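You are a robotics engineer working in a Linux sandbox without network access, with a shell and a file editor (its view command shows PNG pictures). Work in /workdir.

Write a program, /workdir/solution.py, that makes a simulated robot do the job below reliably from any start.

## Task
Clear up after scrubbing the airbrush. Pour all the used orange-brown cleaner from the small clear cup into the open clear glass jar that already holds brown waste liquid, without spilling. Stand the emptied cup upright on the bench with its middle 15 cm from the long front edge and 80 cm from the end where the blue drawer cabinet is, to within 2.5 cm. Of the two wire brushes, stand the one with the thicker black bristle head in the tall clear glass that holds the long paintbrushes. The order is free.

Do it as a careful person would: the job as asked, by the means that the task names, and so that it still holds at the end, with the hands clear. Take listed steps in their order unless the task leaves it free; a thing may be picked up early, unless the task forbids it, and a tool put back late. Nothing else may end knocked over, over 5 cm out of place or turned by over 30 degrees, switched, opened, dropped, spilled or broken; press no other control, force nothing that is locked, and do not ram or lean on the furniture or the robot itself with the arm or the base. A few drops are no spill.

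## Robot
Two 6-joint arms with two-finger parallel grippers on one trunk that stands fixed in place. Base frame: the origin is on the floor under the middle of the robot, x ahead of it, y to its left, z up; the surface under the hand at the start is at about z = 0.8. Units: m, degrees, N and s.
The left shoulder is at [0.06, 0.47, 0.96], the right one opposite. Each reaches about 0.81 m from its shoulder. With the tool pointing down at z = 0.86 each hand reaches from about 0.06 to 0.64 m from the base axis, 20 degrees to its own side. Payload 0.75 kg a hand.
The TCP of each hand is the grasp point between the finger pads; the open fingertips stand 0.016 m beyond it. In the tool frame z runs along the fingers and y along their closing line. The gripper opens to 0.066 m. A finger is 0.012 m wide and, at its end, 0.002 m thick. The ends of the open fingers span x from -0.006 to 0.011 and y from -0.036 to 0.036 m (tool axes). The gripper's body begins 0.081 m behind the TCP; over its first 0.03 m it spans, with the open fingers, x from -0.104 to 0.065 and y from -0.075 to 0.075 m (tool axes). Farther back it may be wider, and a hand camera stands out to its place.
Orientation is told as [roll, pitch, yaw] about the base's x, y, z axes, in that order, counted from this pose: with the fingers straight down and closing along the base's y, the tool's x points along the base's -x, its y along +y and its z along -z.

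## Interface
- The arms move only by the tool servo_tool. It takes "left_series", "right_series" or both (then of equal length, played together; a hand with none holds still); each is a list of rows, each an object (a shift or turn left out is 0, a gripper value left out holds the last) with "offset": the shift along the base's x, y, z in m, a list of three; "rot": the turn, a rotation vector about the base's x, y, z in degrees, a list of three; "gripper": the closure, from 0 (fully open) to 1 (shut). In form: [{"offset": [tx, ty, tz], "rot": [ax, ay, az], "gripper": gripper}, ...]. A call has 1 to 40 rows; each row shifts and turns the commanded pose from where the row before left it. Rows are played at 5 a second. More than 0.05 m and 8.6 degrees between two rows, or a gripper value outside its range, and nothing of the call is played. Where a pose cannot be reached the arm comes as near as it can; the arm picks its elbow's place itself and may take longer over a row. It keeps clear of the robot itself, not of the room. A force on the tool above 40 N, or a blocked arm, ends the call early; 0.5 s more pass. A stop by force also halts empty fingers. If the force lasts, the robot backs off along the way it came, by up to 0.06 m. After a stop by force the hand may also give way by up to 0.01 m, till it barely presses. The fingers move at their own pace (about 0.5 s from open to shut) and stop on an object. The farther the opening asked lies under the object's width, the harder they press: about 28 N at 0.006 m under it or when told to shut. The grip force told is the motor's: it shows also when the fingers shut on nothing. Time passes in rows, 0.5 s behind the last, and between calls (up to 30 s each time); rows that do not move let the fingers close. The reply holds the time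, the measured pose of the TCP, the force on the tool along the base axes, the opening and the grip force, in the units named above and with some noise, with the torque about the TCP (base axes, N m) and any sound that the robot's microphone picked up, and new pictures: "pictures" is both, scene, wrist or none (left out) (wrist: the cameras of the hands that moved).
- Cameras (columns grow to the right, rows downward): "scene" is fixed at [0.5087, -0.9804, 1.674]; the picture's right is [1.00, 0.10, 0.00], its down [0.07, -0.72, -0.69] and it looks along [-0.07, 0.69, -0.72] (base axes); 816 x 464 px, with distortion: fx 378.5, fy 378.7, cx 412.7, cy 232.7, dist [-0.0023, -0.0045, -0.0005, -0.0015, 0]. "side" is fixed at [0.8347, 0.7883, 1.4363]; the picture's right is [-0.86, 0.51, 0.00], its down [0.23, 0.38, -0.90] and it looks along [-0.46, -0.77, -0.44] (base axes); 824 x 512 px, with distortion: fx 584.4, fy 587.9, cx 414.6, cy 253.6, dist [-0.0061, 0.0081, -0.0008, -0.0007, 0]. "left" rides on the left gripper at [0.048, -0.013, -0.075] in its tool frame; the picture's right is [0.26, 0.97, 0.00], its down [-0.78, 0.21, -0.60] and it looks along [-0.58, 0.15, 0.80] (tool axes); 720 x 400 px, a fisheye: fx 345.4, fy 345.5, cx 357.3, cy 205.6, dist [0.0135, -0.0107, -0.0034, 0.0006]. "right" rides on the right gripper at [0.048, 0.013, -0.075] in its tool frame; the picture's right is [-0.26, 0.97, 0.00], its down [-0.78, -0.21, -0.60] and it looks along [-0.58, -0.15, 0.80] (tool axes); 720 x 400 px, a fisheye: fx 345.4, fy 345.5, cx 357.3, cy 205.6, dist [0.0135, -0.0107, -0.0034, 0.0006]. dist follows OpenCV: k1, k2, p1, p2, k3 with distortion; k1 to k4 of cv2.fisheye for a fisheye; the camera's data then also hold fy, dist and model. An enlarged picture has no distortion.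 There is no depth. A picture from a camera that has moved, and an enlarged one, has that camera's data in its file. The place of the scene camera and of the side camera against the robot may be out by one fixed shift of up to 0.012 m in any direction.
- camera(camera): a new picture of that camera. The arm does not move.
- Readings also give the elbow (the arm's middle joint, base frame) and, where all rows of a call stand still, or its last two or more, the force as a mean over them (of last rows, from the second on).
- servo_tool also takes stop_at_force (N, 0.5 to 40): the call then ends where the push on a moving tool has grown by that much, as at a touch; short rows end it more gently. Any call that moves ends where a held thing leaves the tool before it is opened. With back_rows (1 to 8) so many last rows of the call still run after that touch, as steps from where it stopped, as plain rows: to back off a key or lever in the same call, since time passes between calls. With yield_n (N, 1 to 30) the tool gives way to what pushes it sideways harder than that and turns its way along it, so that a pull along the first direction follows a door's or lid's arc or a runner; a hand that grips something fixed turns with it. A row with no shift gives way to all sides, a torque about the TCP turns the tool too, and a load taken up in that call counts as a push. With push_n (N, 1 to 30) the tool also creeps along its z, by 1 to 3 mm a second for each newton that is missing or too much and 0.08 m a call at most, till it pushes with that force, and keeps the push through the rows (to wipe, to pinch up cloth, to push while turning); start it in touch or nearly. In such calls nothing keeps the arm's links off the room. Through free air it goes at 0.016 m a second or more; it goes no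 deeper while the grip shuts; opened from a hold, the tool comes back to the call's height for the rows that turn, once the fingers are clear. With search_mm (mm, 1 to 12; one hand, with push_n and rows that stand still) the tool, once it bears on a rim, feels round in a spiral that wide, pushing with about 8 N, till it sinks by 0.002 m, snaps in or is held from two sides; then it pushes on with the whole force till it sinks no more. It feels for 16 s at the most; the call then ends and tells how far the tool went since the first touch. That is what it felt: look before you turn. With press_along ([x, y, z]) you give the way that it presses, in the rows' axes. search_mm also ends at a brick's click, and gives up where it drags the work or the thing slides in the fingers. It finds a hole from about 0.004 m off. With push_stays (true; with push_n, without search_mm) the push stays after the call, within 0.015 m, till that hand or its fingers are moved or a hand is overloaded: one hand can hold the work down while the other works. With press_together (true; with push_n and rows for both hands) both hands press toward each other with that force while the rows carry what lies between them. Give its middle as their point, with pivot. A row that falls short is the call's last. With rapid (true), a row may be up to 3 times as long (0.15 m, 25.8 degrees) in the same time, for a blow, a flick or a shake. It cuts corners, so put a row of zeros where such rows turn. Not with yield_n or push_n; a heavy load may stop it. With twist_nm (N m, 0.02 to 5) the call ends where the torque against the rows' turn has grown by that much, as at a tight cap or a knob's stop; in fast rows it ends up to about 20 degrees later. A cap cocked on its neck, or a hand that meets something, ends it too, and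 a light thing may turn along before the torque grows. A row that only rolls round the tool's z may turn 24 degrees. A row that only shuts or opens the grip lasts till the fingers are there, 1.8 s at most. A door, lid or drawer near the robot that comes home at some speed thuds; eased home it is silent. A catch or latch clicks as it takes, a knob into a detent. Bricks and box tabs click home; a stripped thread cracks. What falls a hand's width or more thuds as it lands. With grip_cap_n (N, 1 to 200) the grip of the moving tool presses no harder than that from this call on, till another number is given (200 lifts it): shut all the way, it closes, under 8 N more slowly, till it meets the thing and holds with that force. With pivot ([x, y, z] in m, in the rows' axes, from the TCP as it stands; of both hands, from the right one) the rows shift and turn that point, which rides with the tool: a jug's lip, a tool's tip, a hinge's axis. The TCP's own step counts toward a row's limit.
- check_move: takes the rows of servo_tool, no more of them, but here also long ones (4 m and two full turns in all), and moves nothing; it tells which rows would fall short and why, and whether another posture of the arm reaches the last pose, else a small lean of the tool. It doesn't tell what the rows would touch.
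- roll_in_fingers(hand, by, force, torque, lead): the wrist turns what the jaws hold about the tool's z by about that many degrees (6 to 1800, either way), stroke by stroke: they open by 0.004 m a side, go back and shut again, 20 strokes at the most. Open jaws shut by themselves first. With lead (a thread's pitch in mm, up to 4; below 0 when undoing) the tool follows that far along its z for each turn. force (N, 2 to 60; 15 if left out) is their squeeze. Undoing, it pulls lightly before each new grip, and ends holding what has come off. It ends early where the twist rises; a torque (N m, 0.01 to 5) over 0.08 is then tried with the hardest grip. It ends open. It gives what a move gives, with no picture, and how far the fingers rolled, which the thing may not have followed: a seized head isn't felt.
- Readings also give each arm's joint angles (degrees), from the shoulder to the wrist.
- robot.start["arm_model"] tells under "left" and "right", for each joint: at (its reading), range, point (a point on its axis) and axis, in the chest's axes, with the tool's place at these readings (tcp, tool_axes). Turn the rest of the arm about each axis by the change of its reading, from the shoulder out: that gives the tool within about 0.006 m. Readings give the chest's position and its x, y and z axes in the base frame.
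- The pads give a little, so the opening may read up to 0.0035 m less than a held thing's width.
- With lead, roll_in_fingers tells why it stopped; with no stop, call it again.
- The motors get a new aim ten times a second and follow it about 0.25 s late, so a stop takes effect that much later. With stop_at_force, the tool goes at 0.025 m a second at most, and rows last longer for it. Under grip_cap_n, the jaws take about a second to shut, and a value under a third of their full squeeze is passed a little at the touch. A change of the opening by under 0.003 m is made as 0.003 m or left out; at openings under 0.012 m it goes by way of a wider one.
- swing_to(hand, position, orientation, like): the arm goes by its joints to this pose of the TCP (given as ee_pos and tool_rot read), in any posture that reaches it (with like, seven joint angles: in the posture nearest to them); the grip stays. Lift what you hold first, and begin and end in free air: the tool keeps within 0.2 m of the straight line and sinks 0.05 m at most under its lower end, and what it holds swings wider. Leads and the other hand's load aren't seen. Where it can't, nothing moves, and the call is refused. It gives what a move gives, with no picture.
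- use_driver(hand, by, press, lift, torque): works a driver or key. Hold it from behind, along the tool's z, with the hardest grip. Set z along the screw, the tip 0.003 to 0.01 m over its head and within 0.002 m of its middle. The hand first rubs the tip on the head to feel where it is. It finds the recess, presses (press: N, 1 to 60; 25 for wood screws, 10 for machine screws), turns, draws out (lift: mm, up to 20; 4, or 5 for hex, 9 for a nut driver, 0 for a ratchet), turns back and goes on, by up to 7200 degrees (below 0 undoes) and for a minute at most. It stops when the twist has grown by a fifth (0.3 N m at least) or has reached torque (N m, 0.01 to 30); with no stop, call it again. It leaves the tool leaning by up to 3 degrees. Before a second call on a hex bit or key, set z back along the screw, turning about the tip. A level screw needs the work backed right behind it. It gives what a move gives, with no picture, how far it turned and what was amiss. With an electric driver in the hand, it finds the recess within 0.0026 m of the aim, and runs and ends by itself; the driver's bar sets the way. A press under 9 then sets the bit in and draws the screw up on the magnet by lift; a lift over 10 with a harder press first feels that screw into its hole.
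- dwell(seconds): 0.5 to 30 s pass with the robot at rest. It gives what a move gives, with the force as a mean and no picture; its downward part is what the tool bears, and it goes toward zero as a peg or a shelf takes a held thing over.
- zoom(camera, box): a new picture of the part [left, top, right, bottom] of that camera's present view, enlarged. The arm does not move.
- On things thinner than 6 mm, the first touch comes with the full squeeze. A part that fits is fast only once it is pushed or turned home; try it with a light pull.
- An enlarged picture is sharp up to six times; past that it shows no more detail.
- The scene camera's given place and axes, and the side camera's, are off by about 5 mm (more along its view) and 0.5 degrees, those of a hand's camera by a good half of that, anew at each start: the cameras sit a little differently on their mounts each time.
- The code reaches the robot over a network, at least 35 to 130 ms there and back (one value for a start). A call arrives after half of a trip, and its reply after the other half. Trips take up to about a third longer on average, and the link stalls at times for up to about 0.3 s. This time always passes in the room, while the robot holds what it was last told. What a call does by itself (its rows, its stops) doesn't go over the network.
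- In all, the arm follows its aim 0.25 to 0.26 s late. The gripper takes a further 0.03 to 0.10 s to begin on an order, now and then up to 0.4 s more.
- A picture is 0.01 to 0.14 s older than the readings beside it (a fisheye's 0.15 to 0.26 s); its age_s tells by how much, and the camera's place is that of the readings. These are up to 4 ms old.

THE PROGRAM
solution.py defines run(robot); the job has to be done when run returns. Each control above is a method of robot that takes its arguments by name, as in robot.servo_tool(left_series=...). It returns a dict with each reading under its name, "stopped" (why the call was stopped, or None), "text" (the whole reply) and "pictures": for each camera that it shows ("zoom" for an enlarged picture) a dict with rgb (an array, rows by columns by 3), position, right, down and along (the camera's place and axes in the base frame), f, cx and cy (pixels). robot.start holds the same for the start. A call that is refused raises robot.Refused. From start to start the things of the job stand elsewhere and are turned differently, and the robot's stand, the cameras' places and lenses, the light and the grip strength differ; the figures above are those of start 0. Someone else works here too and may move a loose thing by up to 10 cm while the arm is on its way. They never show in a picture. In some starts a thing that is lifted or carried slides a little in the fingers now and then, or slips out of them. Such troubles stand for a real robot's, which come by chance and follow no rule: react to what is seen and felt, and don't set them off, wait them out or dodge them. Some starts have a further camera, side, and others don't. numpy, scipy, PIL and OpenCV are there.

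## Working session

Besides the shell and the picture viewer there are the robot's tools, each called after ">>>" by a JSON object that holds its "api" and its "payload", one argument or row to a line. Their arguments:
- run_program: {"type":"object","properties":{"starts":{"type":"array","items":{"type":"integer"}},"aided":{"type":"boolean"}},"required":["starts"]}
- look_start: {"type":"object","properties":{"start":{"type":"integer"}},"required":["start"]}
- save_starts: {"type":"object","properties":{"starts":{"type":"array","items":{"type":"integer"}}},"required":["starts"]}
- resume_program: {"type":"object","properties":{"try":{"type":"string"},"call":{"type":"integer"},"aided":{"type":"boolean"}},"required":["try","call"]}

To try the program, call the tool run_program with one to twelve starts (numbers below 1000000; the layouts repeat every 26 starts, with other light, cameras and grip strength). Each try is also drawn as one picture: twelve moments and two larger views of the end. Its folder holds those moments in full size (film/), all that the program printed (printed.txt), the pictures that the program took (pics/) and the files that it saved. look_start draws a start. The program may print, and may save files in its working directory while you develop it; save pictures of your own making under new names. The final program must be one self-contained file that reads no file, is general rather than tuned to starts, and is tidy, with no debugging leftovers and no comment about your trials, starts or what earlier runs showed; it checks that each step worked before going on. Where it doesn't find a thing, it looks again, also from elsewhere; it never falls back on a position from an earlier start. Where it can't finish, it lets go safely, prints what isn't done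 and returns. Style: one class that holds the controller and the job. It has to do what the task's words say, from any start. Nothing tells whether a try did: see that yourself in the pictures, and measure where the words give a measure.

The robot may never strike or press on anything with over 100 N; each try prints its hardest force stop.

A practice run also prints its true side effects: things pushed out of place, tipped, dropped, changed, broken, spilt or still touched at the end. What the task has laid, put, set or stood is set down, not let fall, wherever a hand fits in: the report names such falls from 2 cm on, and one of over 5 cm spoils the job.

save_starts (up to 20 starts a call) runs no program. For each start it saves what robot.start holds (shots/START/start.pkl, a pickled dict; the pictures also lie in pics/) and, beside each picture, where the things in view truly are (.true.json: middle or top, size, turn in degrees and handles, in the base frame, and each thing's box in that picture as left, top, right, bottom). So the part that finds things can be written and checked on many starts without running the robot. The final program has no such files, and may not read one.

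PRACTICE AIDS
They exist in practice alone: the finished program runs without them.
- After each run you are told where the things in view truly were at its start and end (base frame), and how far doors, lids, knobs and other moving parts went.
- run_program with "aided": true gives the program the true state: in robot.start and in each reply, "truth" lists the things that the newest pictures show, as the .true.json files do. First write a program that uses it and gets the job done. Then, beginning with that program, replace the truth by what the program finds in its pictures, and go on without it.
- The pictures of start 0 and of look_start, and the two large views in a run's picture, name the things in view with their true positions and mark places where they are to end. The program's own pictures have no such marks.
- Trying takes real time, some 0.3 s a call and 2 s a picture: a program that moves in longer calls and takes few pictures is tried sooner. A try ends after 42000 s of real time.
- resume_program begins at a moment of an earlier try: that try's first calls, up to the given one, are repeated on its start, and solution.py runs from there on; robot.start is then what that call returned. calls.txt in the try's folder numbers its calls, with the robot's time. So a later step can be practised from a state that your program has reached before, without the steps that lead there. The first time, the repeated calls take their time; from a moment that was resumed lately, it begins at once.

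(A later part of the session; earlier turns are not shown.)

>>> {"api": "resume_program", "payload": {
  "try": "018_start102",
  "call": 198,
  "aided": true
}}

```text
start 102: the program ran to its end; ended at 519 s after 57 calls; force stops 0; side effects: none; picture: runs/019_start102/film.png
truly, at the start (base frame, m): small plastic cup middle [0.667, -0.102, 0.816], turned -90.0 degrees; waste jar middle [0.394, -0.239, 0.847], turned -20.0 degrees; front bench strip top [0.38, -0.1, 0.8], turned -90.0 degrees; big cleaning brush middle [0.412, 0.0, 0.804], turned -90.0 degrees; tall glass middle [0.428, 0.139, 0.875], turned 22.0 degrees; art brush middle [0.41, 0.147, 0.924], turned 116.0 degrees; art brush middle [0.417, 0.158, 0.926], turned 120.0 degrees; art brush middle [0.435, 0.16, 0.926], turned 72.0 degrees; art brush middle [0.444, 0.152, 0.926], turned 40.0 degrees
truly, at the end (base frame, m): small plastic cup middle [0.667, -0.102, 0.816], turned -90.0 degrees; waste jar middle [0.394, -0.239, 0.847], turned -20.0 degrees; front bench strip top [0.38, -0.1, 0.8], turned -90.0 degrees; big cleaning brush middle [0.414, -0.011, 0.804], turned 0.0 degrees; tall glass middle [0.428, 0.139, 0.875], turned 22.0 degrees; small cleaning brush middle [0.624, -0.167, 0.803], turned -51.0 degrees; wooden clay tool middle [0.674, -0.249, 0.805], turned -94.0 degrees; airbrush handle middle [0.607, -0.026, 0.806], turned -6.0 degrees; steel pick middle [0.681, -0.267, 0.803], turned -85.0 degrees; sculpting spatula middle [0.689, -0.277, 0.802], turned -84.0 degrees; waste jar cap middle [0.58, -0.44, 0.806], turned -90.0 degrees; airbrush body middle [0.656, -0.047, 0.808], turned 101.0 degrees; paper towel middle [0.675, -0.081, 0.803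], its own corners [[0.55, 0.056, 0.8], [0.547, -0.198, 0.8], [0.799, -0.227, 0.8], [0.794, 0.04, 0.833]], 100% lying open; blue paintbrush middle [0.689, -0.186, 0.803], turned -58.0 degrees; pliers handle middle [0.704, -0.298, 0.806], turned to -0.0 degrees (shut 0.0, open 28.0); pliers middle [0.697, -0.313, 0.805], turned -73.0 degrees
truly, parts that move: pliers handle turns from 0 (shut) to 28 (open) degrees: -0 at the start, -0 to -0 on the way, -0 at the end; turntable plate turns from 0 (shut) to 360 (open) degrees: 0 at the start, 0 to 0 on the way, 0 at the end; regulator knob turns from 0 (shut) to 280 (open) degrees: 0 at the start, 0 to 0 on the way, 0 at the end; compressor power key slides from 0 (shut) to 2 (open) mm: -0 at the start, -0 to -0 on the way, -0 at the end
```

```bash
cd /workdir && cat runs/019*/log.txt; sed -n 196,201p runs/018_start102/calls.txt | cut -c1-150
```

```text
start 367.1 0.0076 (array([-25.1,  -1.3,  40. ]), 180, -170.0) 0.0077
dwell 399.1 0.0076 (array([-25.4,  -1.8,  39.5]), 180, -170.0) 0.0074
dwell 431.1 0.0076 (array([-24.9,  -1.2,  39.5]), 180, -170.0) 0.007500000000000001
dwell 463.3 0.0076 (array([-25.5,  -1.1,  40.2]), 180, -170.0) 0.0074
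swing 480.7 0.0076 (array([-25.3,  -1. ,  39.4]), 180, -170.0) 0.0077
swing 498.1 0.0076 (array([-24.7,  -0.8,  42.9]), 179, 171.0) 0.0064
swing 515.5 0.0076 (array([-23.1,  -1.5,  46.6]), 176, 172.0) 0.0036000000000000003
   STOP call 57 stopped in row 10 (right hand): the held thing left the tool; the commanded pose is now the measured one
e(h, P, R0, .01, .002); rep('swing')
    ~~~~^^^^^^^^^^^^^^^^^^^^^^^^^^^^^^^
  File "solution.py", line 679, in go
    raise RuntimeError(f"the {hand} arm {stopped}")
RuntimeError: the right arm stopped in row 10 (right hand): the held thing left the tool; the commanded pose is now the measured one

196 347.3 s servo_tool
197 347.4 s zoom
198 349.6 s servo_tool
199 351.3 s servo_tool
200 352.4 s dwell
201 352.5 s camera
```

```bash
cd /workdir && wc -l src/* && cat build.sh && cat src/a_head.py src/a_things.py src/b_geometry.py
```

```text
   31 src/a_head.py
   42 src/a_things.py
  273 src/b_geometry.py
  215 src/c_shapes.py
  425 src/d_control.py
  174 src/e_find.py
  405 src/f_job.py
 1565 total
#!/bin/bash
cd /workdir; cat src/*.py > solution.py; if [ -n "$1" ]; then cat dev0.py "$@" >> solution.py; fi; python3 lint.py
"""Clear up after scrubbing an airbrush.

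The cameras and joint readings are first calibrated on the grain of the bench. The cup is
then emptied into the waste jar and stood at its place, and the thick wire brush is stood
head up in the tall glass. Lengths are in metres and angles in radians.
"""
from functools import reduce
from itertools import product
from types import SimpleNamespace as Record

import cv2
import numpy as np
from scipy.spatial.transform import Rotation

X, Y, Z = np.eye(3)
DEG = np.pi / 180
HANDS = ("right", "left")
BENCH = 0.8

# The arm: the real ones of its seven readings, and the margins kept from their limits.
JOINTS = [0, 1, 3, 4, 5, 6]
LEAST_ELBOW, EASY_ELBOW, LEAST_WRIST, LIMIT_MARGIN = 31 * DEG, 58 * DEG, 14 * DEG, 4 * DEG
FULL_OPENING = 0.066
FINGERTIP = np.array([0.002, 0.0, 0.016])

# How far off may be: six joint readings, a camera's turn and place on its mount, an arm's foot.
HAND_DOUBT = np.r_[np.array([1, 0.7, 0.7, 3.5, 1.7, 1.7, 0.4, 0.4, 0.4]) * DEG, [0.004] * 3, [0.001] * 3]
FIXED_DOUBT = np.r_[np.full(9, 0.4 * DEG), [0.008] * 3, [0.001] * 3]
POSTURE_DOUBT = np.array([0.15, 0.2, 0.25, 0.3, 0.25, 0.25]) * DEG


# Postures to look from: metres ahead of the shoulder, inward and over the bench; heading and tilt.
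SURVEY = [(0.33, 0.28, 0.32, 20, -8), (0.38, 0.22, 0.31, 100, 0), (0.38, 0.14, 0.31, 165, -10),
          (0.34, 0.24, 0.31, -75, 10), (0.30, -0.16, 0.32, -45, -5), (0.22, 0.30, 0.32, 25, 25)]
HEADINGS = np.arange(-180, 180, 10) * DEG
SIGHT = 40 * DEG

# The colour of the bench's wood, to which every camera is balanced, and the part that is searched.
WOOD = np.array([1.42, 1.0, 0.53])
WORKSPACE = (0.2, -0.6), (0.79, 0.5)

# The cup's place: from the front edge, and from the cabinet's end, which is on the robot's right.
FROM_FRONT, FROM_END, PLACE_TOLERANCE = 0.15, 0.80, 0.018

# Outlines to keep clear of, as (radius, height), and the height of the odds and ends that lie about.
OUTLINES = {"cup": (0.02, 0.032), "jar": (0.037, 0.096), "glass": (0.033, 0.15), "brush": (0.012, 0.008)}
LOW_THINGS = 0.03
CUP_HEIGHT, CUP_RADIUS, JAR_HEIGHT, GLASS_HEIGHT, GLASS_RADIUS = 0.031, 0.0195, 0.095, 0.15, 0.0295
HEAD_LENGTH, HEAD_RADIUS, BRUSH_LENGTH, PAINTBRUSH_HEIGHT = 0.025, 0.004, 0.098, 0.242

# The lines that show of the round things: rings as (radius, height), walls as two such pairs.
PROFILES = {"cup": Record(rings=[(0.014, 0.0005), (0.0178, 0.028), (0.0197, 0.0302), (0.0185, 0.0316)],
                          walls=[(0.014, 0.001, 0.016, 0.014), (0.016, 0.015, 0.018, 0.028)]),
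            "jar": Record(rings=[(0.0355, 0.003), (0.0345, 0.014), (0.03, 0.094)],
                          walls=[(0.036, 0.006, 0.036, 0.04), (0.036, 0.043, 0.036, 0.075)]),
            "glass": Record(rings=[(0.03, 0.001), (0.028, 0.013), (0.0305, 0.149), (0.0295, 0.1495)],
                            walls=[(0.03, 0.003, 0.0305, 0.07), (0.0305, 0.08, 0.031, 0.147)])}
CUP_FLOOR = Record(rings=[(0.0088, 0.0012), (0.01, 0.0012)], walls=[])
CUP_CLOSE_UP = Record(rings=CUP_FLOOR.rings + [(0.0132, 0.0), (0.018, 0.0276), (0.0202, 0.0301), (0.0189, 0.0317)],
                      walls=[(0.0142, 0.002, 0.016, 0.0135), (0.0162, 0.0145, 0.018, 0.026)])
LEAST_FIT = {"cup": 0.36, "jar": 0.38, "glass": 0.34, "brush": 0.55}

# How things are held: the openings before and during the grip, and its force.
GRIPS = {"cup": Record(ready=0.056, least=0.024, most=0.043, force=6),
         "brush": Record(ready=0.0135, least=0.004, most=0.0115, force=12)}
BRUSH_SLANT = 45 * DEG

# The cup's seat in the fingers is its rim's middle in the tool's frame, and the tool's tilt and lean
# while it is upright. The tilt grows with the distance from the shoulder, to reach farther.
CUP_RIM = np.array([0.001, 0.0, 0.003])
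CUP_SLANTS = [0.71, 0.725], [42 * DEG, 47 * DEG]


# ---------------------------------------------------------------- geometry

def norm(v):
    return np.linalg.norm(v, axis=-1)


def unit(v):
    return v / norm(v)[..., None]


def inv(rot):
    return np.swapaxes(rot, -1, -2)


def apply(rot, v):
    return (rot @ np.asarray(v)[..., None])[..., 0]


def turn(axis, angle):
    """Rotation matrices about one axis, for any number of angles."""
    cross = np.cross(np.eye(3), axis)
    angle = np.asarray(angle, float)[..., None, None]
    return np.eye(3) + np.sin(angle) * cross + (1 - np.cos(angle)) * (cross @ cross)


def from_vector(v):
    return Rotation.from_rotvec(v).as_matrix()


def to_vector(rot):
    return Rotation.from_matrix(rot).as_rotvec()


def from_axes(axes):
    return Rotation.from_matrix(np.array(axes).T).as_matrix()


def angle_about(axis, u, v):
    return np.arctan2(np.cross(u, v) @ axis, (u * v).sum(-1) - (u @ axis) * (v @ axis))


def aim(heading, tilt=0.0, lean=0.0):
    """A tool that points down, then tilts toward its heading and leans to the left of it."""
    return turn(Z, heading) @ turn(X, lean) @ turn(-Y, tilt) @ np.diag([-1.0, 1.0, -1.0])


def combinations(*values):
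    return [v.ravel() for v in np.meshgrid(*values, indexing="ij")]


def box(xs, ys, zs, step):
    return np.transpose(combinations(*[np.linspace(a, b, int(np.ceil((b - a) / step)) + 1) for a, b in (xs, ys, zs)]))


def grid(low, high, step, z=BENCH):
    """Points of a level plane: rows along x, columns along y."""
    x, y = np.meshgrid(np.arange(low[0], high[0], step), np.arange(low[1], high[1], step), indexing="ij")
    return np.stack([x, y, np.full(x.shape, z)], -1)


def hand_shape(opening):
    """Points on the fingers, rail, camera, housing and wrist, in the tool's frame."""
    back, corner, side = combinations(np.linspace(0, 0.076, 16), range(4), [-1, 1])
    front, rear = np.minimum(0.006 + 0.3 * back, 0.026), -np.minimum(0.006 + 0.38 * back, 0.03)
    thick = np.minimum(0.002 + 0.46 * back, 0.028)
    fingers = FINGERTIP + np.c_[np.choose(corner, [rear, front, front, front - 0.012]),
                                side * (opening / 2 + np.choose(corner, [np.minimum(thick, 0.01), 0, thick, thick])), -back]
    return np.vstack([fingers,
                      box((-0.028, 0.028), (-0.077, 0.077), (-0.108, -0.065), 0.022),
                      box((0.04, 0.067), (-0.025, 0.025), (-0.093, -0.067), 0.02),
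                      box((-0.112, -0.03), (-0.025, 0.025), (-0.145, -0.088), 0.03),
                      box((-0.03, 0.03), (-0.03, 0.03), (-0.23, -0.11), 0.04)])


def forward(arm, q):
    """The TCP's place and turn at these joint angles, and each joint's point and axis."""
    rot, shift, points, axes = np.eye(3), np.zeros(3), [], []
    for point, axis, angle in zip(arm.points, arm.axes, np.moveaxis(q - arm.zero, -1, 0)):
        points.append(rot @ point + shift)
        axes.append(rot @ axis)
        step = turn(axis, angle)
        shift, rot = shift + apply(rot, point - step @ point), rot @ step
    return rot @ arm.tcp + shift, rot @ arm.rot, points, axes


def inverse(arm, place, rot):
    """Joint angles for TCP poses, with the elbow up and the wrist bent forward."""
    axes, (shoulder, elbow, wrist) = arm.axes, arm.points[[1, 2, 4]]
    upper, fore, across, along = elbow - shoulder, wrist - elbow, arm.rot[:, 0], arm.rot[:, 2]
    rest = rot @ arm.rot.T
    reach = place + rest @ (wrist - arm.tcp) - shoulder
    waist = angle_about(axes[0], wrist - shoulder, reach)
    reach = apply(turn(axes[0], -waist), reach)
    cosine = (norm(reach) ** 2 - upper @ upper - fore @ fore) / (2 * norm(upper) * norm(fore))
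    bend = np.arccos(np.clip(cosine, -1, 1)) - angle_about(axes[2], upper, fore)
    lift = angle_about(axes[1], upper + turn(axes[2], bend) @ fore, reach)
    rest = inv(turn(axes[0], waist) @ turn(axes[1], lift + bend)) @ rest
    pitch = np.arccos(np.clip(rest @ along @ unit(fore), -1, 1)) - angle_about(axes[4], fore, along)
    twist = angle_about(axes[3], turn(axes[4], pitch) @ along, rest @ along)
    roll = angle_about(axes[5], across, inv(turn(axes[3], twist) @ turn(axes[4], pitch)) @ rest @ across)
    q = arm.zero + np.stack([waist, lift, bend, twist, pitch, roll], -1)
    return (q + np.pi) % (2 * np.pi) - np.pi


def slack(arm, q):
    """How far the nearest joint is from a limit; below zero where a pose is out of reach."""
    return np.minimum(q - arm.limits[:, 0], arm.limits[:, 1] - q).min(-1)


def strain(q):
    """How far the elbow is stretched into the range where friction makes the arm unsteady."""
    return np.maximum(EASY_ELBOW - q[..., 2], 0)


def passable(arm, path, margin=0.0):
    """Whether paths of joint angles stay within reach and are free of jumps."""
    return (slack(arm, path).min(-1) > margin) & (np.abs(np.diff(path, axis=-2)).max((-1, -2)) < 22 * DEG - margin)


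def choose(trouble, merit, *conditions):
    """The number of the best option that meets all conditions."""
    allowed = np.all(conditions, 0)
    if not allowed.any():
        raise RuntimeError(trouble)
    return np.argmax(np.where(allowed, merit, -np.inf))


def stand_off(place, rot, distance):
    """A place on the way to a grip: a little above it and this far back along the fingers."""
    return place + 0.013 * Z - distance * rot[..., 2]


def circle(radius, height, count=24):
    return turn(Z, np.linspace(0, 2 * np.pi, count, endpoint=False)) @ [radius, 0.0, height]


def brush_shape(head, handle):
    """Points along a brush, from its tip to its foot, given the middle of its head and its handle's way."""
    return head + (np.linspace(0, BRUSH_LENGTH, 15)[:, None] - HEAD_LENGTH / 2) * handle


def paintbrush_radius(height):
    """How far from the glass's axis a paintbrush is that leans on the rim."""
    return 0.024 + 0.115 * (height - GLASS_HEIGHT)


def paintbrush_gap(points, sides):
    """How far points, counted from the glass's foot, are from paintbrushes that lean to these sides."""
    level = np.clip(points[..., 2], 0, PAINTBRUSH_HEIGHT)
    reach = paintbrush_radius(level)
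    toward = reduce(np.maximum, (points @ side for side in sides))
    return np.sqrt(np.abs(norm(points - level[..., None] * Z) ** 2 + reach * (reach - 2 * toward))) - 0.004


# ---------------------------------------------------------------- pictures

def project(view, points):
    local = (points - view.place) @ view.rot
    k = view.dist
    if view.fisheye:
        radius = np.hypot(local[..., 0], local[..., 1]) + 1e-12
        angle = np.minimum(np.arctan2(radius, local[..., 2]), 1.5)
        s = angle * angle
        flat = local[..., :2] * (angle * (1 + s * (k[0] + s * (k[1] + s * (k[2] + s * k[3])))) / radius)[..., None]
    else:
        flat = np.clip(local[..., :2] / np.maximum(local[..., 2:], 1e-4), -9, 9)
        if k is not None:
            s = np.minimum((flat ** 2).sum(-1, keepdims=True), 2)
            skew = np.array([k[3], k[2]])
            flat = flat * (1 + s * (k[0] + s * k[1]) + 2 * (flat @ skew)[..., None]) + s * skew
    return (flat * view.focal + view.centre).astype(np.float32)


def in_picture(view, pixels):
    rows, columns = view.rgb.shape[:2]
    u, v = pixels[..., 0], pixels[..., 1]
    return (u > 1) & (u < columns - 2) & (v > 1) & (v < rows - 2)


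def flatten(view, plane):
    """The picture drawn on a grid of points, and which of them it shows."""
    pixels = project(view, plane)
    seen = in_picture(view, pixels)
    image = cv2.remap(view.rgb, pixels, None, cv2.INTER_LINEAR, borderMode=cv2.BORDER_REPLICATE)
    shrink = norm(plane[1, 0] - plane[0, 0]) * view.focal[0] / norm(plane - view.place)
    for factor in (2, 4, 8):
        coarse = seen & (shrink > 0.75 * factor)
        if coarse.any():
            image[coarse] = cv2.remap(blur(view.rgb, 0.4 * factor), pixels, None, cv2.INTER_LINEAR)[coarse]
    if view.free is not None:
        seen &= cv2.remap(view.free, pixels, None, cv2.INTER_NEAREST) > 0
    return image, seen


def blur(image, sigma):
    return cv2.GaussianBlur(image, (0, 0), sigma)


def morph(mask, operation, radius):
    disc = cv2.getStructuringElement(cv2.MORPH_ELLIPSE, (2 * round(radius) + 1,) * 2)
    return cv2.morphologyEx(mask.astype(np.uint8), operation, disc) > 0


def shades(image):
    """Brightness, redness and yellowness on log scales, so that exposure only shifts them."""
    red, green, blue = np.moveaxis(np.log(image.astype(np.float32) + 12), -1, 0)
    return np.stack([(red + green + blue) / 3, 3 * (red - green), 2 * (green - blue)], -1)


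def wooden(image):
    red, green, blue = np.moveaxis(image.astype(np.float32), -1, 0)
    return (red > 75) & (red > 1.8 * blue) & (red > 1.05 * green) & (red < 1.75 * green)


def painted(image):
    """Where a picture has the red, blue or black of a paintbrush's handle."""
    red, green, blue = np.moveaxis(image.astype(np.float32), -1, 0)
    return (red > 1.75 * green) | (blue > 0.95 * green) & (red < 150) | (red < 0.5 * np.percentile(red, 80))


def grain(view, plane):
    """The fine pattern of the bench's top as this picture shows it."""
    step = norm(plane[1, 0] - plane[0, 0])
    image, seen = flatten(view, plane)
    sharp = norm(plane - view.place) ** 2 < 0.007 * view.focal[0] * (view.place[2] - BENCH)
    mask = morph(wooden(image) & seen, cv2.MORPH_CLOSE, 0.008 / step) & seen & sharp
    mask = morph(mask, cv2.MORPH_ERODE, 0.003 / step).astype(np.float32)
    tones = shades(image) * mask[..., None]
    fine, broad = [blur(tones, sigma) / (blur(mask, sigma)[..., None] + 1e-4) for sigma in (1.1, 5)]
    return Record(pattern=np.tanh((fine - broad) / 0.06) * mask[..., None], mask=mask,
                  view=view, place=view.place, rot=view.rot)


def match_grain(one, other, plane, reach, half=14):
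    """Rays of two pictures that meet on the same spots of the bench, or None."""
    step, size = norm(plane[1, 0] - plane[0, 0]), 2 * half + 1
    reach = round(reach / step)
    usable = (cv2.blur(one.mask, (size, size)) > 0.85) & (cv2.blur(other.mask, (size, size)) > 0.6)
    usable = usable[half:-half, half:-half]
    stride = max(8, round(np.sqrt(usable.sum() / 120)))
    padded = cv2.copyMakeBorder(other.pattern, reach, reach, reach, reach, cv2.BORDER_CONSTANT)
    pairs = []
    for i, j in np.argwhere(usable[::stride, ::stride]) * stride:
        fit = cv2.matchTemplate(padded[i:i + size + 2 * reach, j:j + size + 2 * reach],
                                one.pattern[i:i + size, j:j + size], cv2.TM_CCORR_NORMED)
        _, best, _, (b, a) = cv2.minMaxLoc(fit)
        if best < 0.55 or not (0 < a < 2 * reach and 0 < b < 2 * reach):
            continue
        near = fit[a - 1:a + 2, b - 1:b + 2]
        skew = (near[0, 2] + near[2, 0] - near[2, 2] - near[0, 0]) / 4
        bend = np.array([[2 * best - near[2, 1] - near[0, 1], skew], [skew, 2 * best - near[1, 2] - near[1, 0]]])
        if np.linalg.eigvalsh(bend)[0] > 0.008:
            rest = np.linalg.solve(bend, [near[2, 1] - near[0, 1], near[1, 2] - near[1, 0]]) / 2
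            spot = plane[i + half, j + half]
            pairs.append((spot, spot + np.r_[np.array([a, b]) - reach + np.clip(rest, -1, 1), 0] * step))
    if len(pairs) < 12:
        return None
    pairs = np.array(pairs)
    _, agree = cv2.findHomography(pairs[:, 0, :2], pairs[:, 1, :2], cv2.RANSAC, 1.3 * step)
    if agree is None or agree.sum() < max(12, 0.4 * len(pairs)):
        return None
    pairs = pairs[agree.ravel() > 0]
    return [(side.view, (pairs[:, k] - side.place) @ side.rot) for k, side in enumerate((one, other))]


def bench_hits(view, rays):
    """Where rays meet the bench, and how that changes as the camera turns and shifts."""
    rays = rays @ view.rot.T
    reach = rays * (BENCH - view.place[2]) / rays[:, 2:]
    slide = np.eye(3)[:2] - (rays[:, :2] / rays[:, 2:])[..., None] * Z
    return (view.place + reach)[:, :2], np.concatenate([np.cross(reach[:, None], slide), slide], -1)
```

```bash
cd /workdir && cat src/d_control.py
```

```text
class Cleanup:
    """The robot's controller and the job."""

    def __init__(self, robot):
        self.robot = robot
        self.reading = robot.start
        self.arms = {hand: self.read_arm(hand) for hand in HANDS}
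        self.errors = {camera: np.zeros(len(HAND_DOUBT)) for camera in robot.start["pictures"]}
        self.fixed = [camera for camera in self.errors if camera not in HANDS]
        self.tints = dict.fromkeys(self.errors, 1.0)
        self.first = {camera: self.balance(camera, picture) for camera, picture in robot.start["pictures"].items()}
        self.views, self.links, self.grains = [], [], []
        self.plane = self.bare = self.goal = self.bristles = None
        self.places, self.missing = {}, []
        self.paintbrushes, self.handle = circle(1, 0), X

    # ------------------------------------------------------------ readings

    def read_arm(self, hand):
        start = self.robot.start
        model, origin, chest = start["arm_model"][hand], start["chest position"], np.array(start["chest axes"])
        limits = np.radians(model["range"])[JOINTS] + [LIMIT_MARGIN, -LIMIT_MARGIN]
        limits[[2, 4], 0] = LEAST_ELBOW, LEAST_WRIST
        return Record(zero=np.radians(model["at"])[JOINTS], limits=limits,
                      points=np.array(model["point"])[JOINTS] @ chest + origin,
                      axes=unit(np.array(model["axis"])[JOINTS] @ chest),
                      tcp=model["tcp"] @ chest + origin, rot=from_axes(model["tool_axes"] @ chest),
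                      lag=np.zeros(6), drift=np.zeros(6), held=None, pickup=None, seat=None, load=np.zeros((0, 3)))

    def read_pose(self, hand):
        """The TCP's place and turn as they are read, and joint angles that agree with them."""
        place = np.array(self.reading[hand + "_ee_pos"])
        rot = Rotation.from_euler("xyz", self.reading[hand + "_tool_rot"], degrees=True).as_matrix() @ aim(0.0)
        q = np.radians(self.reading[hand + "_joint angles"])[JOINTS]
        near, near_rot, points, axes = forward(self.arms[hand], q)
        change = np.c_[np.cross(axes, near - points), 0.2 * np.array(axes)]
        miss = np.r_[place - near, 0.2 * to_vector(rot @ near_rot.T)]
        return place, rot, q + np.linalg.solve(change @ change.T + 1e-5 * np.eye(6), change @ miss)

    def offsets(self, hand):
        """What the joint readings are off by: always, and in the posture of the last look."""
        return self.errors[hand][:6] + self.arms[hand].drift

    def joints(self, hand):
        return self.read_pose(hand)[2] + self.offsets(hand)

    def pose(self, hand, q=None):
        """The TCP's calibrated place and turn, now or at the given joint angles."""
        place, rot, _, _ = forward(self.arms[hand], self.joints(hand) if q is None else q)
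        return place + self.errors[hand][12:], rot

    def solve(self, hand, place, rot):
        return inverse(self.arms[hand], place - self.errors[hand][12:], rot)

    def opening(self, hand):
        return self.reading[hand + "_width"]

    # ------------------------------------------------------------ motion

    def servo(self, hand, rows, **options):
        self.reading = self.robot.servo_tool(**{hand + "_series": rows}, **options)
        return self.reading["stopped"]

    def grip(self, hand, opening, force=200):
        closure = float(np.clip(1 - opening / FULL_OPENING, 0, 1))
        self.servo(hand, [{"gripper": closure}] * 8, grip_cap_n=force)

    def play(self, hand, q):
        """How far each joint trails its command before friction lets it move."""
        arm = self.arms[hand]
        reach = norm((forward(arm, q)[0] - arm.points[1])[:2])
        return np.array([0.15, 0.25 + 1.3 * reach, 0.3, 0.15, 0.2, 0.15]) * DEG

    def follow(self, hand, path, chunk):
        """Go through joint angles, one to a row; each chunk starts from the measured pose."""
        arm = self.arms[hand]
        before = self.joints(hand)
        for part in np.array_split(path, -(-len(path) // chunk)):
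            q, lag = self.joints(hand), arm.lag
            aims = [q + lag]
            for goal in part + np.linspace(1, 0, len(part) + 1)[1:, None] ** 2 * (q - before):
                play = self.play(hand, goal)
                lag, q = np.clip(lag + 6 * (goal - q), -play, play), goal
                aims += list(self.sweep(hand, aims[-1], goal + lag, 0.045, 8 * DEG))
            places, rots, _, _ = forward(arm, np.array(aims) - self.offsets(hand))
            rows = [{"offset": shift.tolist(), "rot": (spin / DEG).tolist()}
                    for shift, spin in zip(np.diff(places, axis=0), to_vector(rots[1:] @ inv(rots[:-1])))]
            stopped = self.servo(hand, rows + [{}])
            arm.lag, before = np.clip(aims[-1] - self.joints(hand), -play, play), part[-1]
            if stopped:
                return stopped
        return None

    def sweep(self, hand, start, goal, step=0.035, swing=6.5 * DEG):
        """Evenly spaced joint angles from start to goal."""
        places, rots = self.pose(hand, np.linspace(start, goal, 9))
        pace = max(norm(np.diff(places, axis=0)).max() / step, norm(to_vector(rots[1:] @ inv(rots[:-1]))).max() / swing)
        return np.linspace(start, goal, int(8 * pace) + 2)[1:]

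    def line(self, hand, place, rot, step=0.02, swing=5 * DEG, start=None):
        """Joint angles that take the TCP straight to a pose."""
        here, here_rot = self.pose(hand, start)
        spin = to_vector(rot @ here_rot.T)
        parts = np.linspace(0, 1, int(max(norm(place - here) / step, norm(spin) / swing)) + 2)[1:, None]
        return self.solve(hand, here + parts * (place - here), from_vector(parts * spin) @ here_rot)

    def go(self, hand, path, chunk=12):
        """Follow a path to its end; friction can read as a force on a stretched arm, which then goes on."""
        if slack(self.arms[hand], path).min() < min(-LIMIT_MARGIN, slack(self.arms[hand], self.joints(hand))):
            raise RuntimeError(f"the {hand} arm cannot reach that far")
        for _ in range(3):
            stopped = self.follow(hand, path, chunk)
            if not stopped:
                return
            if "force" not in stopped or not strain(self.joints(hand)):
                break
            path = path[norm(path - self.joints(hand)).argmin():]
        raise RuntimeError(f"the {hand} arm {stopped}")

    def move(self, hand, place, rot, step=0.02, within=None):
        """Go straight to a pose; with a tolerance, make up for what the soft joints fall short."""
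        for _ in range(6 if within else 1):
            self.go(hand, self.line(hand, place, rot, step))
            if within and norm(self.pose(hand)[0] - place) < within:
                break

    def settle(self, hand, place, rot):
        """Come down gently to a pose at which the fingers, or what they hold, touch the bench."""
        for _ in range(2):
            self.move(hand, place - 0.0015 * Z, rot, 0.002)
            if self.pose(hand)[0][2] < place[2] + 0.0015:
                break

    def rise(self, hand, height, step=0.012):
        place, rot = self.pose(hand)
        path = self.line(hand, place + height * Z, rot, step)
        self.go(hand, path[:max(1, np.cumprod(slack(self.arms[hand], path) > -LIMIT_MARGIN).sum())])

    def body(self, hand, q, opening=None, load=None):
        """Points on the hand, its load and the underside of its forearm."""
        arm = self.arms[hand]
        place, rot, joints, _ = forward(arm, q)
        shape = np.vstack([hand_shape(self.opening(hand) if opening is None else opening),
                           arm.load if load is None else load])
        forearm = np.moveaxis(np.linspace(joints[2], joints[4], 12), 0, -2) - 0.03 * Z
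        aside = 0.025 * unit(np.cross(Z, joints[4] - joints[2]))[..., None, :]
        return np.concatenate([place[..., None, :] + shape @ inv(rot), forearm - aside, forearm + aside], -2)

    def clearance(self, hand, q, ignore=(), opening=None, load=None):
        """The gap between the arm and all on the bench; with the bench ignored, the fingers may touch it."""
        points = self.body(hand, q, opening, load)
        gap = points[..., 2] - BENCH - (LOW_THINGS if "glass" in self.places else PAINTBRUSH_HEIGHT)
        if "bench" in ignore:
            gap[norm(points - self.pose(hand, q)[0][..., None, :]) < 0.06] = 1
            gap += (LOW_THINGS + 0.01) * (self.room(points) > 0.005)
        for name, centre in self.places.items():
            if name not in ignore:
                local, (radius, height) = points - centre, OUTLINES[name]
                gap = np.minimum(gap, np.maximum(norm(local[..., :2]) - radius, local[..., 2] - height))
                if name == "glass":
                    gap = np.minimum(gap, paintbrush_gap(local, self.paintbrushes))
        return gap.min(-1)

    def room(self, points):
        """How far the bare wood reaches around these points."""
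        step = self.plane[1, 0, 0] - self.plane[0, 0, 0]
        cells = np.clip(((points - self.plane[0, 0])[..., :2] / step).astype(int), 0, np.array(self.bare.shape) - 1)
        return self.bare[cells[..., 0], cells[..., 1]]

    def elbow_room(self, points):
        """How far these points are from the end of the bare wood and from the things of the job."""
        return reduce(np.minimum, [norm(points - place) - OUTLINES[name][0] for name, place in self.places.items()],
                      self.room(points))

    def ways_out(self, hand, q):
        """Paths from a posture: none, straight up or back, and on to a posture higher than all on the bench."""
        arm, (place, rot) = self.arms[hand], self.pose(hand, q)
        ways = [q[None]]
        inward = unit((arm.points[1] - place) * [1, 1, 0])
        for way in (0.1 * Z, -0.1 * rot[:, 2], 0.25 * Z, 0.14 * (Z - rot[:, 2]), 0.2 * Z + 0.07 * inward):
            path = np.vstack([q, self.line(hand, place + way, rot, start=q)])
            while len(path) > 1 and not passable(arm, path, -LIMIT_MARGIN / 2):
                path = path[:-1]
            ways.append(path)
        for path in ways[:]:
            out = (self.pose(hand, path[-1])[0] - arm.points[1]) * [1, 1, 0]
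            above = arm.points[1] * [1, 1, 0] + unit(out) * np.clip(norm(out), 0.25, 0.5) + (BENCH + 0.35) * Z
            high = self.solve(hand, above, aim(angle_about(Z, X, out), 20 * DEG))
            ways.append(np.vstack([path, self.sweep(hand, path[-1], np.r_[high[:5], path[-1, 5]])]))
        return ways

    def travel(self, hand, goal):
        """Go to a posture by the shortest of several ways that keeps clear."""
        start = self.joints(hand)
        wanted = min(0.035, self.clearance(hand, np.array([start, goal])).min() - 0.002)
        paths = [np.vstack([out[1:], self.sweep(hand, out[-1], back[-1], 0.03, 6 * DEG), back[-2::-1]])
                 for out, back in product(self.ways_out(hand, start), self.ways_out(hand, goal))]
        best = Record(gap=-1.0)
        for path in sorted(paths, key=lambda path: len(path) + 300 * strain(path).max() ** 2):
            gap = self.clearance(hand, path).min()
            if gap > best.gap + 0.001:
                best = Record(gap=gap, path=path)
            if gap >= wanted:
                break
        if best.gap < min(0.006, wanted):
            raise RuntimeError(f"there is no clear way for the {hand} arm")
        if norm(goal - start) > 25 * DEG:
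            self.arms[hand].drift = np.zeros(6)
        self.go(hand, self.eased(hand, np.vstack([start, best.path])))

    def eased(self, hand, path):
        """The same path in shorter steps where it comes near something."""
        gap = self.clearance(hand, path)
        pace = np.clip(np.minimum(gap[1:], gap[:-1]) / 0.04, 0.3, 1)
        return np.vstack([self.sweep(hand, a, b, 0.036 * share, 7 * DEG * share)
                          for a, b, share in zip(path, path[1:], pace)])

    def level_way(self, hand, place, rot):
        """The lowest clear path that takes a held thing round the shoulder to a pose without tipping it."""
        arm, start = self.arms[hand], self.joints(hand)
        ends, rots = map(np.array, zip(self.pose(hand), (place, rot)))
        out = (ends - arm.points[1]) * [1, 1, 0]
        bearings = angle_about(Z, X, out)
        headings = bearings + angle_about(Z, np.cross(Z, out), rots[:, :, 1])
        slopes = turn(Z, -headings) @ rots
        wanted = min(0.02, self.clearance(hand, np.array([start, self.solve(hand, place, rot)])).min() - 0.003)
        parts = np.linspace(0, 1, int(max(norm(out[1] - out[0]) / 0.015, np.ptp(headings) / (4 * DEG))) + 3)
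        rots = turn(Z, np.interp(parts, [0, 1], headings)) @ from_vector(
            parts[:, None] * to_vector(slopes[1] @ slopes[0].T)) @ slopes[0]
        for height, bulge in zip(*combinations(np.arange(0.04, 0.34, 0.04), [0, -0.05, 0.05, -0.1])):
            reach = np.interp(parts, [0, 1], norm(out)) + bulge * np.sin(np.pi * parts)
            places = arm.points[1] + reach[:, None] * (turn(Z, np.interp(parts, [0, 1], bearings)) @ X)
            places[:, 2] = np.interp(parts, [0, 1], np.maximum(ends[:, 2], BENCH + height))
            across = self.solve(hand, places, rots)
            path = np.vstack([self.line(hand, places[0], rots[0], 0.015), across[1:],
                              self.line(hand, place, rot, 0.015, start=across[-1])])
            if passable(arm, path, -LIMIT_MARGIN) and self.clearance(hand, path).min() >= wanted:
                return path
        return None

    def carry(self, hand, *poses):
        """Carry a thing to the first of these poses that has a level way; return which it was."""
        for number, pose in enumerate(poses):
            path = self.level_way(hand, *pose)
            if path is not None:
                self.go(hand, path, chunk=18)
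                return number
        raise RuntimeError(f"there is no clear way to carry the {self.arms[hand].held}")

    def watch(self, hand, target, stand=None):
        """Point a hand's camera at a target, from above a stand or else from the hand's parking place."""
        arm = self.arms[hand]
        out = 0.24 * X if stand is None else (stand - arm.points[1]) * [1, 1, 0]
        reach, roll = combinations(np.linspace(0.22, np.clip(norm(out), 0.22, 0.6), 6), HEADINGS[::2])
        places = arm.points[1] * [1, 1, 0] + reach[:, None] * unit(out) + (BENCH + 0.33) * Z
        sights = unit(target - places)
        rots = aim(angle_about(Z, X, sights), np.arccos(-sights[:, 2])) @ turn(Z, roll) @ turn(Y, SIGHT)
        q = self.solve(hand, places, rots)
        self.travel(hand, q[choose(f"the {hand} hand finds no place to look from",
                                   10 * reach - 0.1 * norm(q - self.joints(hand)) - 0.2 * np.abs(q[:, 3]),
                                   slack(arm, q) > 0, self.clearance(hand, q) > 0.03)])

    def park(self, hand, target=None):
        """Draw a hand back in front of its shoulder, facing the middle of the bench or a target."""
        arm = self.arms[hand]
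        if arm.held == "cup":
            place = np.r_[arm.points[1, :2] + [0.3, 0], BENCH + 0.17]
            self.carry(hand, *[(place, aim(heading * DEG, *arm.seat[3:])) for heading in (60, -60, 100, -100)])
        else:
            self.watch(hand, np.array([0.45, 0.0, BENCH]) if target is None else target)

    # ------------------------------------------------------------ cameras and calibration

    def balance(self, camera, picture):
        """Take a camera's colour cast from the bare wood in front of the robot; return the picture without it."""
        image, seen = flatten(self.new_view(camera, picture), grid((0.28, -0.5), (0.48, 0.5), 0.004))
        if seen.sum() > 500:
            tint = WOOD / (np.median(image[seen], 0) + 1)
            self.tints[camera] = np.clip(tint / tint.min(), 1, 1.35)
        return self.new_view(camera, picture)

    def new_view(self, camera, picture):
        rgb = np.minimum(picture["rgb"] * self.tints[camera], 255).astype(np.uint8)
        view = Record(camera=camera, rgb=rgb, dist=picture.get("dist"),
                      fisheye=picture.get("model") == "fisheye", centre=np.array([picture["cx"], picture["cy"]]),
                      focal=np.array([picture["f"], picture.get("fy", picture["f"])]),
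                      offset=np.array(picture["position"]), q=None, free=None, error=np.zeros(6),
                      axes=from_axes([picture["right"], picture["down"], picture["along"]]))
        if camera in HANDS:
            place, rot, view.q = self.read_pose(camera)
            view.offset, view.axes = (view.offset - place) @ rot, rot.T @ view.axes
            view.error += self.arms[camera].drift
        self.place_view(view)
        if camera in HANDS:
            view.free = self.beside_fingers(view)
        return view

    def place_view(self, view):
        """Set a picture's calibrated pose; return how it turns and shifts with each error."""
        error = self.errors[view.camera]
        mount = error[6:12]
        place, rot, points, axes = np.zeros(3), np.eye(3), np.zeros((6, 3)), np.zeros((6, 3))
        if view.q is not None:
            place, rot, points, axes = forward(self.arms[view.camera], view.q + error[:6] + view.error)
        view.place = place + rot @ (view.offset + mount[3:]) + error[12:]
        view.rot = rot @ from_vector(mount[:3]) @ view.axes
        by_joints = np.c_[axes, np.cross(axes, view.place - points)].T
        return np.c_[by_joints, np.kron(np.eye(2), rot), np.eye(6)[:, 3:], by_joints]

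    def beside_fingers(self, view):
        """The part of a hand's picture that its fingers and the lens's rim leave free."""
        place, rot = self.pose(view.camera)
        shape = hand_shape(self.opening(view.camera) + 1e-4)
        shape = shape[shape[:, 2] > -0.062]
        outline = np.zeros(view.rgb.shape[:2], np.uint8)
        for side in (-1, 1):
            finger = shape[shape[:, 1] * side > 0, None] + 0.008 * np.r_[np.eye(3), -np.eye(3)]
            pixels = project(view, place + finger.reshape(-1, 3) @ rot.T)
            cv2.fillConvexPoly(outline, cv2.convexHull(pixels.astype(np.int32)), 1)
        grey = morph(~wooden(view.rgb) & (view.rgb.max(-1) < 130), cv2.MORPH_OPEN, 2)
        patches = cv2.connectedComponents(grey * outline)[1]
        outer = np.r_[patches[[0, -1]].ravel(), patches[:, [0, -1]].ravel()]
        hidden = morph(np.isin(patches, outer[outer > 0]), cv2.MORPH_DILATE, 3)
        if view.fisheye:
            hidden |= norm(np.indices(hidden.T.shape).T - view.centre) > hidden.shape[1] / 2 - 10
        return (~hidden).astype(np.uint8)

    def picture(self, camera):
        return self.new_view(camera, self.robot.camera(camera=camera)["pictures"][camera])

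    def outlook(self, camera):
        """A camera's present pose and lens, without a new picture."""
        view = Record(**vars(self.first[camera]))
        if camera in HANDS:
            view.q, view.error = self.read_pose(camera)[2], self.arms[camera].drift
        self.place_view(view)
        return view

    def close_ups(self, cameras, points):
        """Enlarged pictures of these points from those of the cameras that have them in view."""
        views = []
        for camera in cameras:
            whole = self.outlook(camera)
            pixels = project(whole, points)
            if in_picture(whole, pixels).mean() > 0.4:
                size = np.array(whole.rgb.shape[1::-1])
                frame = np.r_[np.maximum(pixels.min(0) - 12, 0), np.minimum(pixels.max(0) + 12, size)]
                reply = self.robot.zoom(camera=camera, box=[int(edge) for edge in frame])
                views.append(self.new_view(camera, reply["pictures"]["zoom"]))
        return views

    def adjust(self, rounds):
        """Fit the errors of joints and mounts so that all pictures agree on the bench's grain."""
        errors = list(self.errors.values()) + [view.error for view in self.views]
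        doubt = np.concatenate([HAND_DOUBT if camera in HANDS else FIXED_DOUBT for camera in self.errors]
                               + [POSTURE_DOUBT] * len(self.views))
        slots = np.split(np.arange(len(doubt)), np.cumsum([len(error) for error in errors])[:-1])
        slot = {id(error): numbers for error, numbers in zip(errors, slots)}
        for _ in range(rounds):
            effect = {id(view): self.place_view(view) for view in self.views}
            stiffness, pull = np.diag(doubt ** -2), -np.concatenate(errors) / doubt ** 2
            for (one, rays), (other, other_rays) in self.links:
                (spots, change), (other_spots, other_change) = bench_hits(one, rays), bench_hits(other, other_rays)
                miss = spots - other_spots
                weight = 1 / np.hypot(0.0015, norm(miss) * min(1.5, 0.001 / np.median(norm(miss))))
                change = np.concatenate([change @ effect[id(one)], -other_change @ effect[id(other)]], -1)
                change = (change * weight[:, None, None]).reshape(miss.size, -1)
                numbers = np.concatenate([slot[id(error)] for view in (one, other)
                                          for error in (self.errors[view.camera], view.error)])
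                np.add.at(stiffness, np.ix_(numbers, numbers), change.T @ change)
                np.add.at(pull, numbers, -change.T @ (miss * weight[:, None]).ravel())
            step = np.linalg.solve(stiffness, pull)
            for error, numbers in zip(errors, slots):
                error += step[numbers]
        for view in self.views:
            self.place_view(view)

    def link(self, new, known, plane, reach, most):
        """Tie a picture to those that share most of the bench with it; return how many it was tied to."""
        shared = sorted(known, key=lambda other: -(other.mask[::4, ::4] * new.mask[::4, ::4]).sum())
        links = [match_grain(new, other, plane, reach) for other in shared[:most]]
        links = [link for link in links if link]
        self.links += links
        return len(links)

    def calibrate(self, views):
        self.views = list(views)
        for step, reach in ((0.0025, 0.09), (0.0015, 0.012)):
            self.plane, self.links = grid((0.12, -1.1), (0.82, 0.8), step), []
            self.grains = [grain(view, self.plane) for view in views]
            for count, new in enumerate(self.grains):
                self.link(new, self.grains[:count], self.plane, reach, 6)
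            self.adjust(6)
        tied = {id(view): view.camera for link in self.links for view, _ in link}
        return all(list(tied.values()).count(hand) >= 3 for hand in HANDS)

    def look(self, hand):
        """A hand's picture, which also refines the calibration for this posture."""
        self.reading = self.robot.dwell(seconds=0.5)
        view = self.picture(hand)
        if self.link(grain(view, self.plane), self.grains, self.plane, 0.012, 3):
            self.views.append(view)
            self.adjust(3)
            self.arms[hand].drift = view.error.copy()
        return view

    def survey(self):
        """Picture the bench from above in varied postures and calibrate on these pictures."""
        views = [self.first[hand] for hand in HANDS]
        for hand in HANDS:
            shoulder = self.arms[hand].points[1]
            inward = -np.sign(shoulder[1])
            for ahead, aside, height, heading, tilt in SURVEY:
                place = np.r_[shoulder[:2] + [ahead, inward * aside], BENCH + height]
                self.travel(hand, self.solve(hand, place, aim(inward * heading * DEG, tilt * DEG)))
                self.reading = self.robot.dwell(seconds=0.5)
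                views.append(self.picture(hand))
            self.park(hand)
            self.reading = self.robot.dwell(seconds=0.5)
            views.append(self.picture(hand))
        views = [self.picture(camera) for camera in self.fixed] + views
        if not self.calibrate(views):
            raise RuntimeError("the cameras could not be calibrated on the bench")
        return views
```

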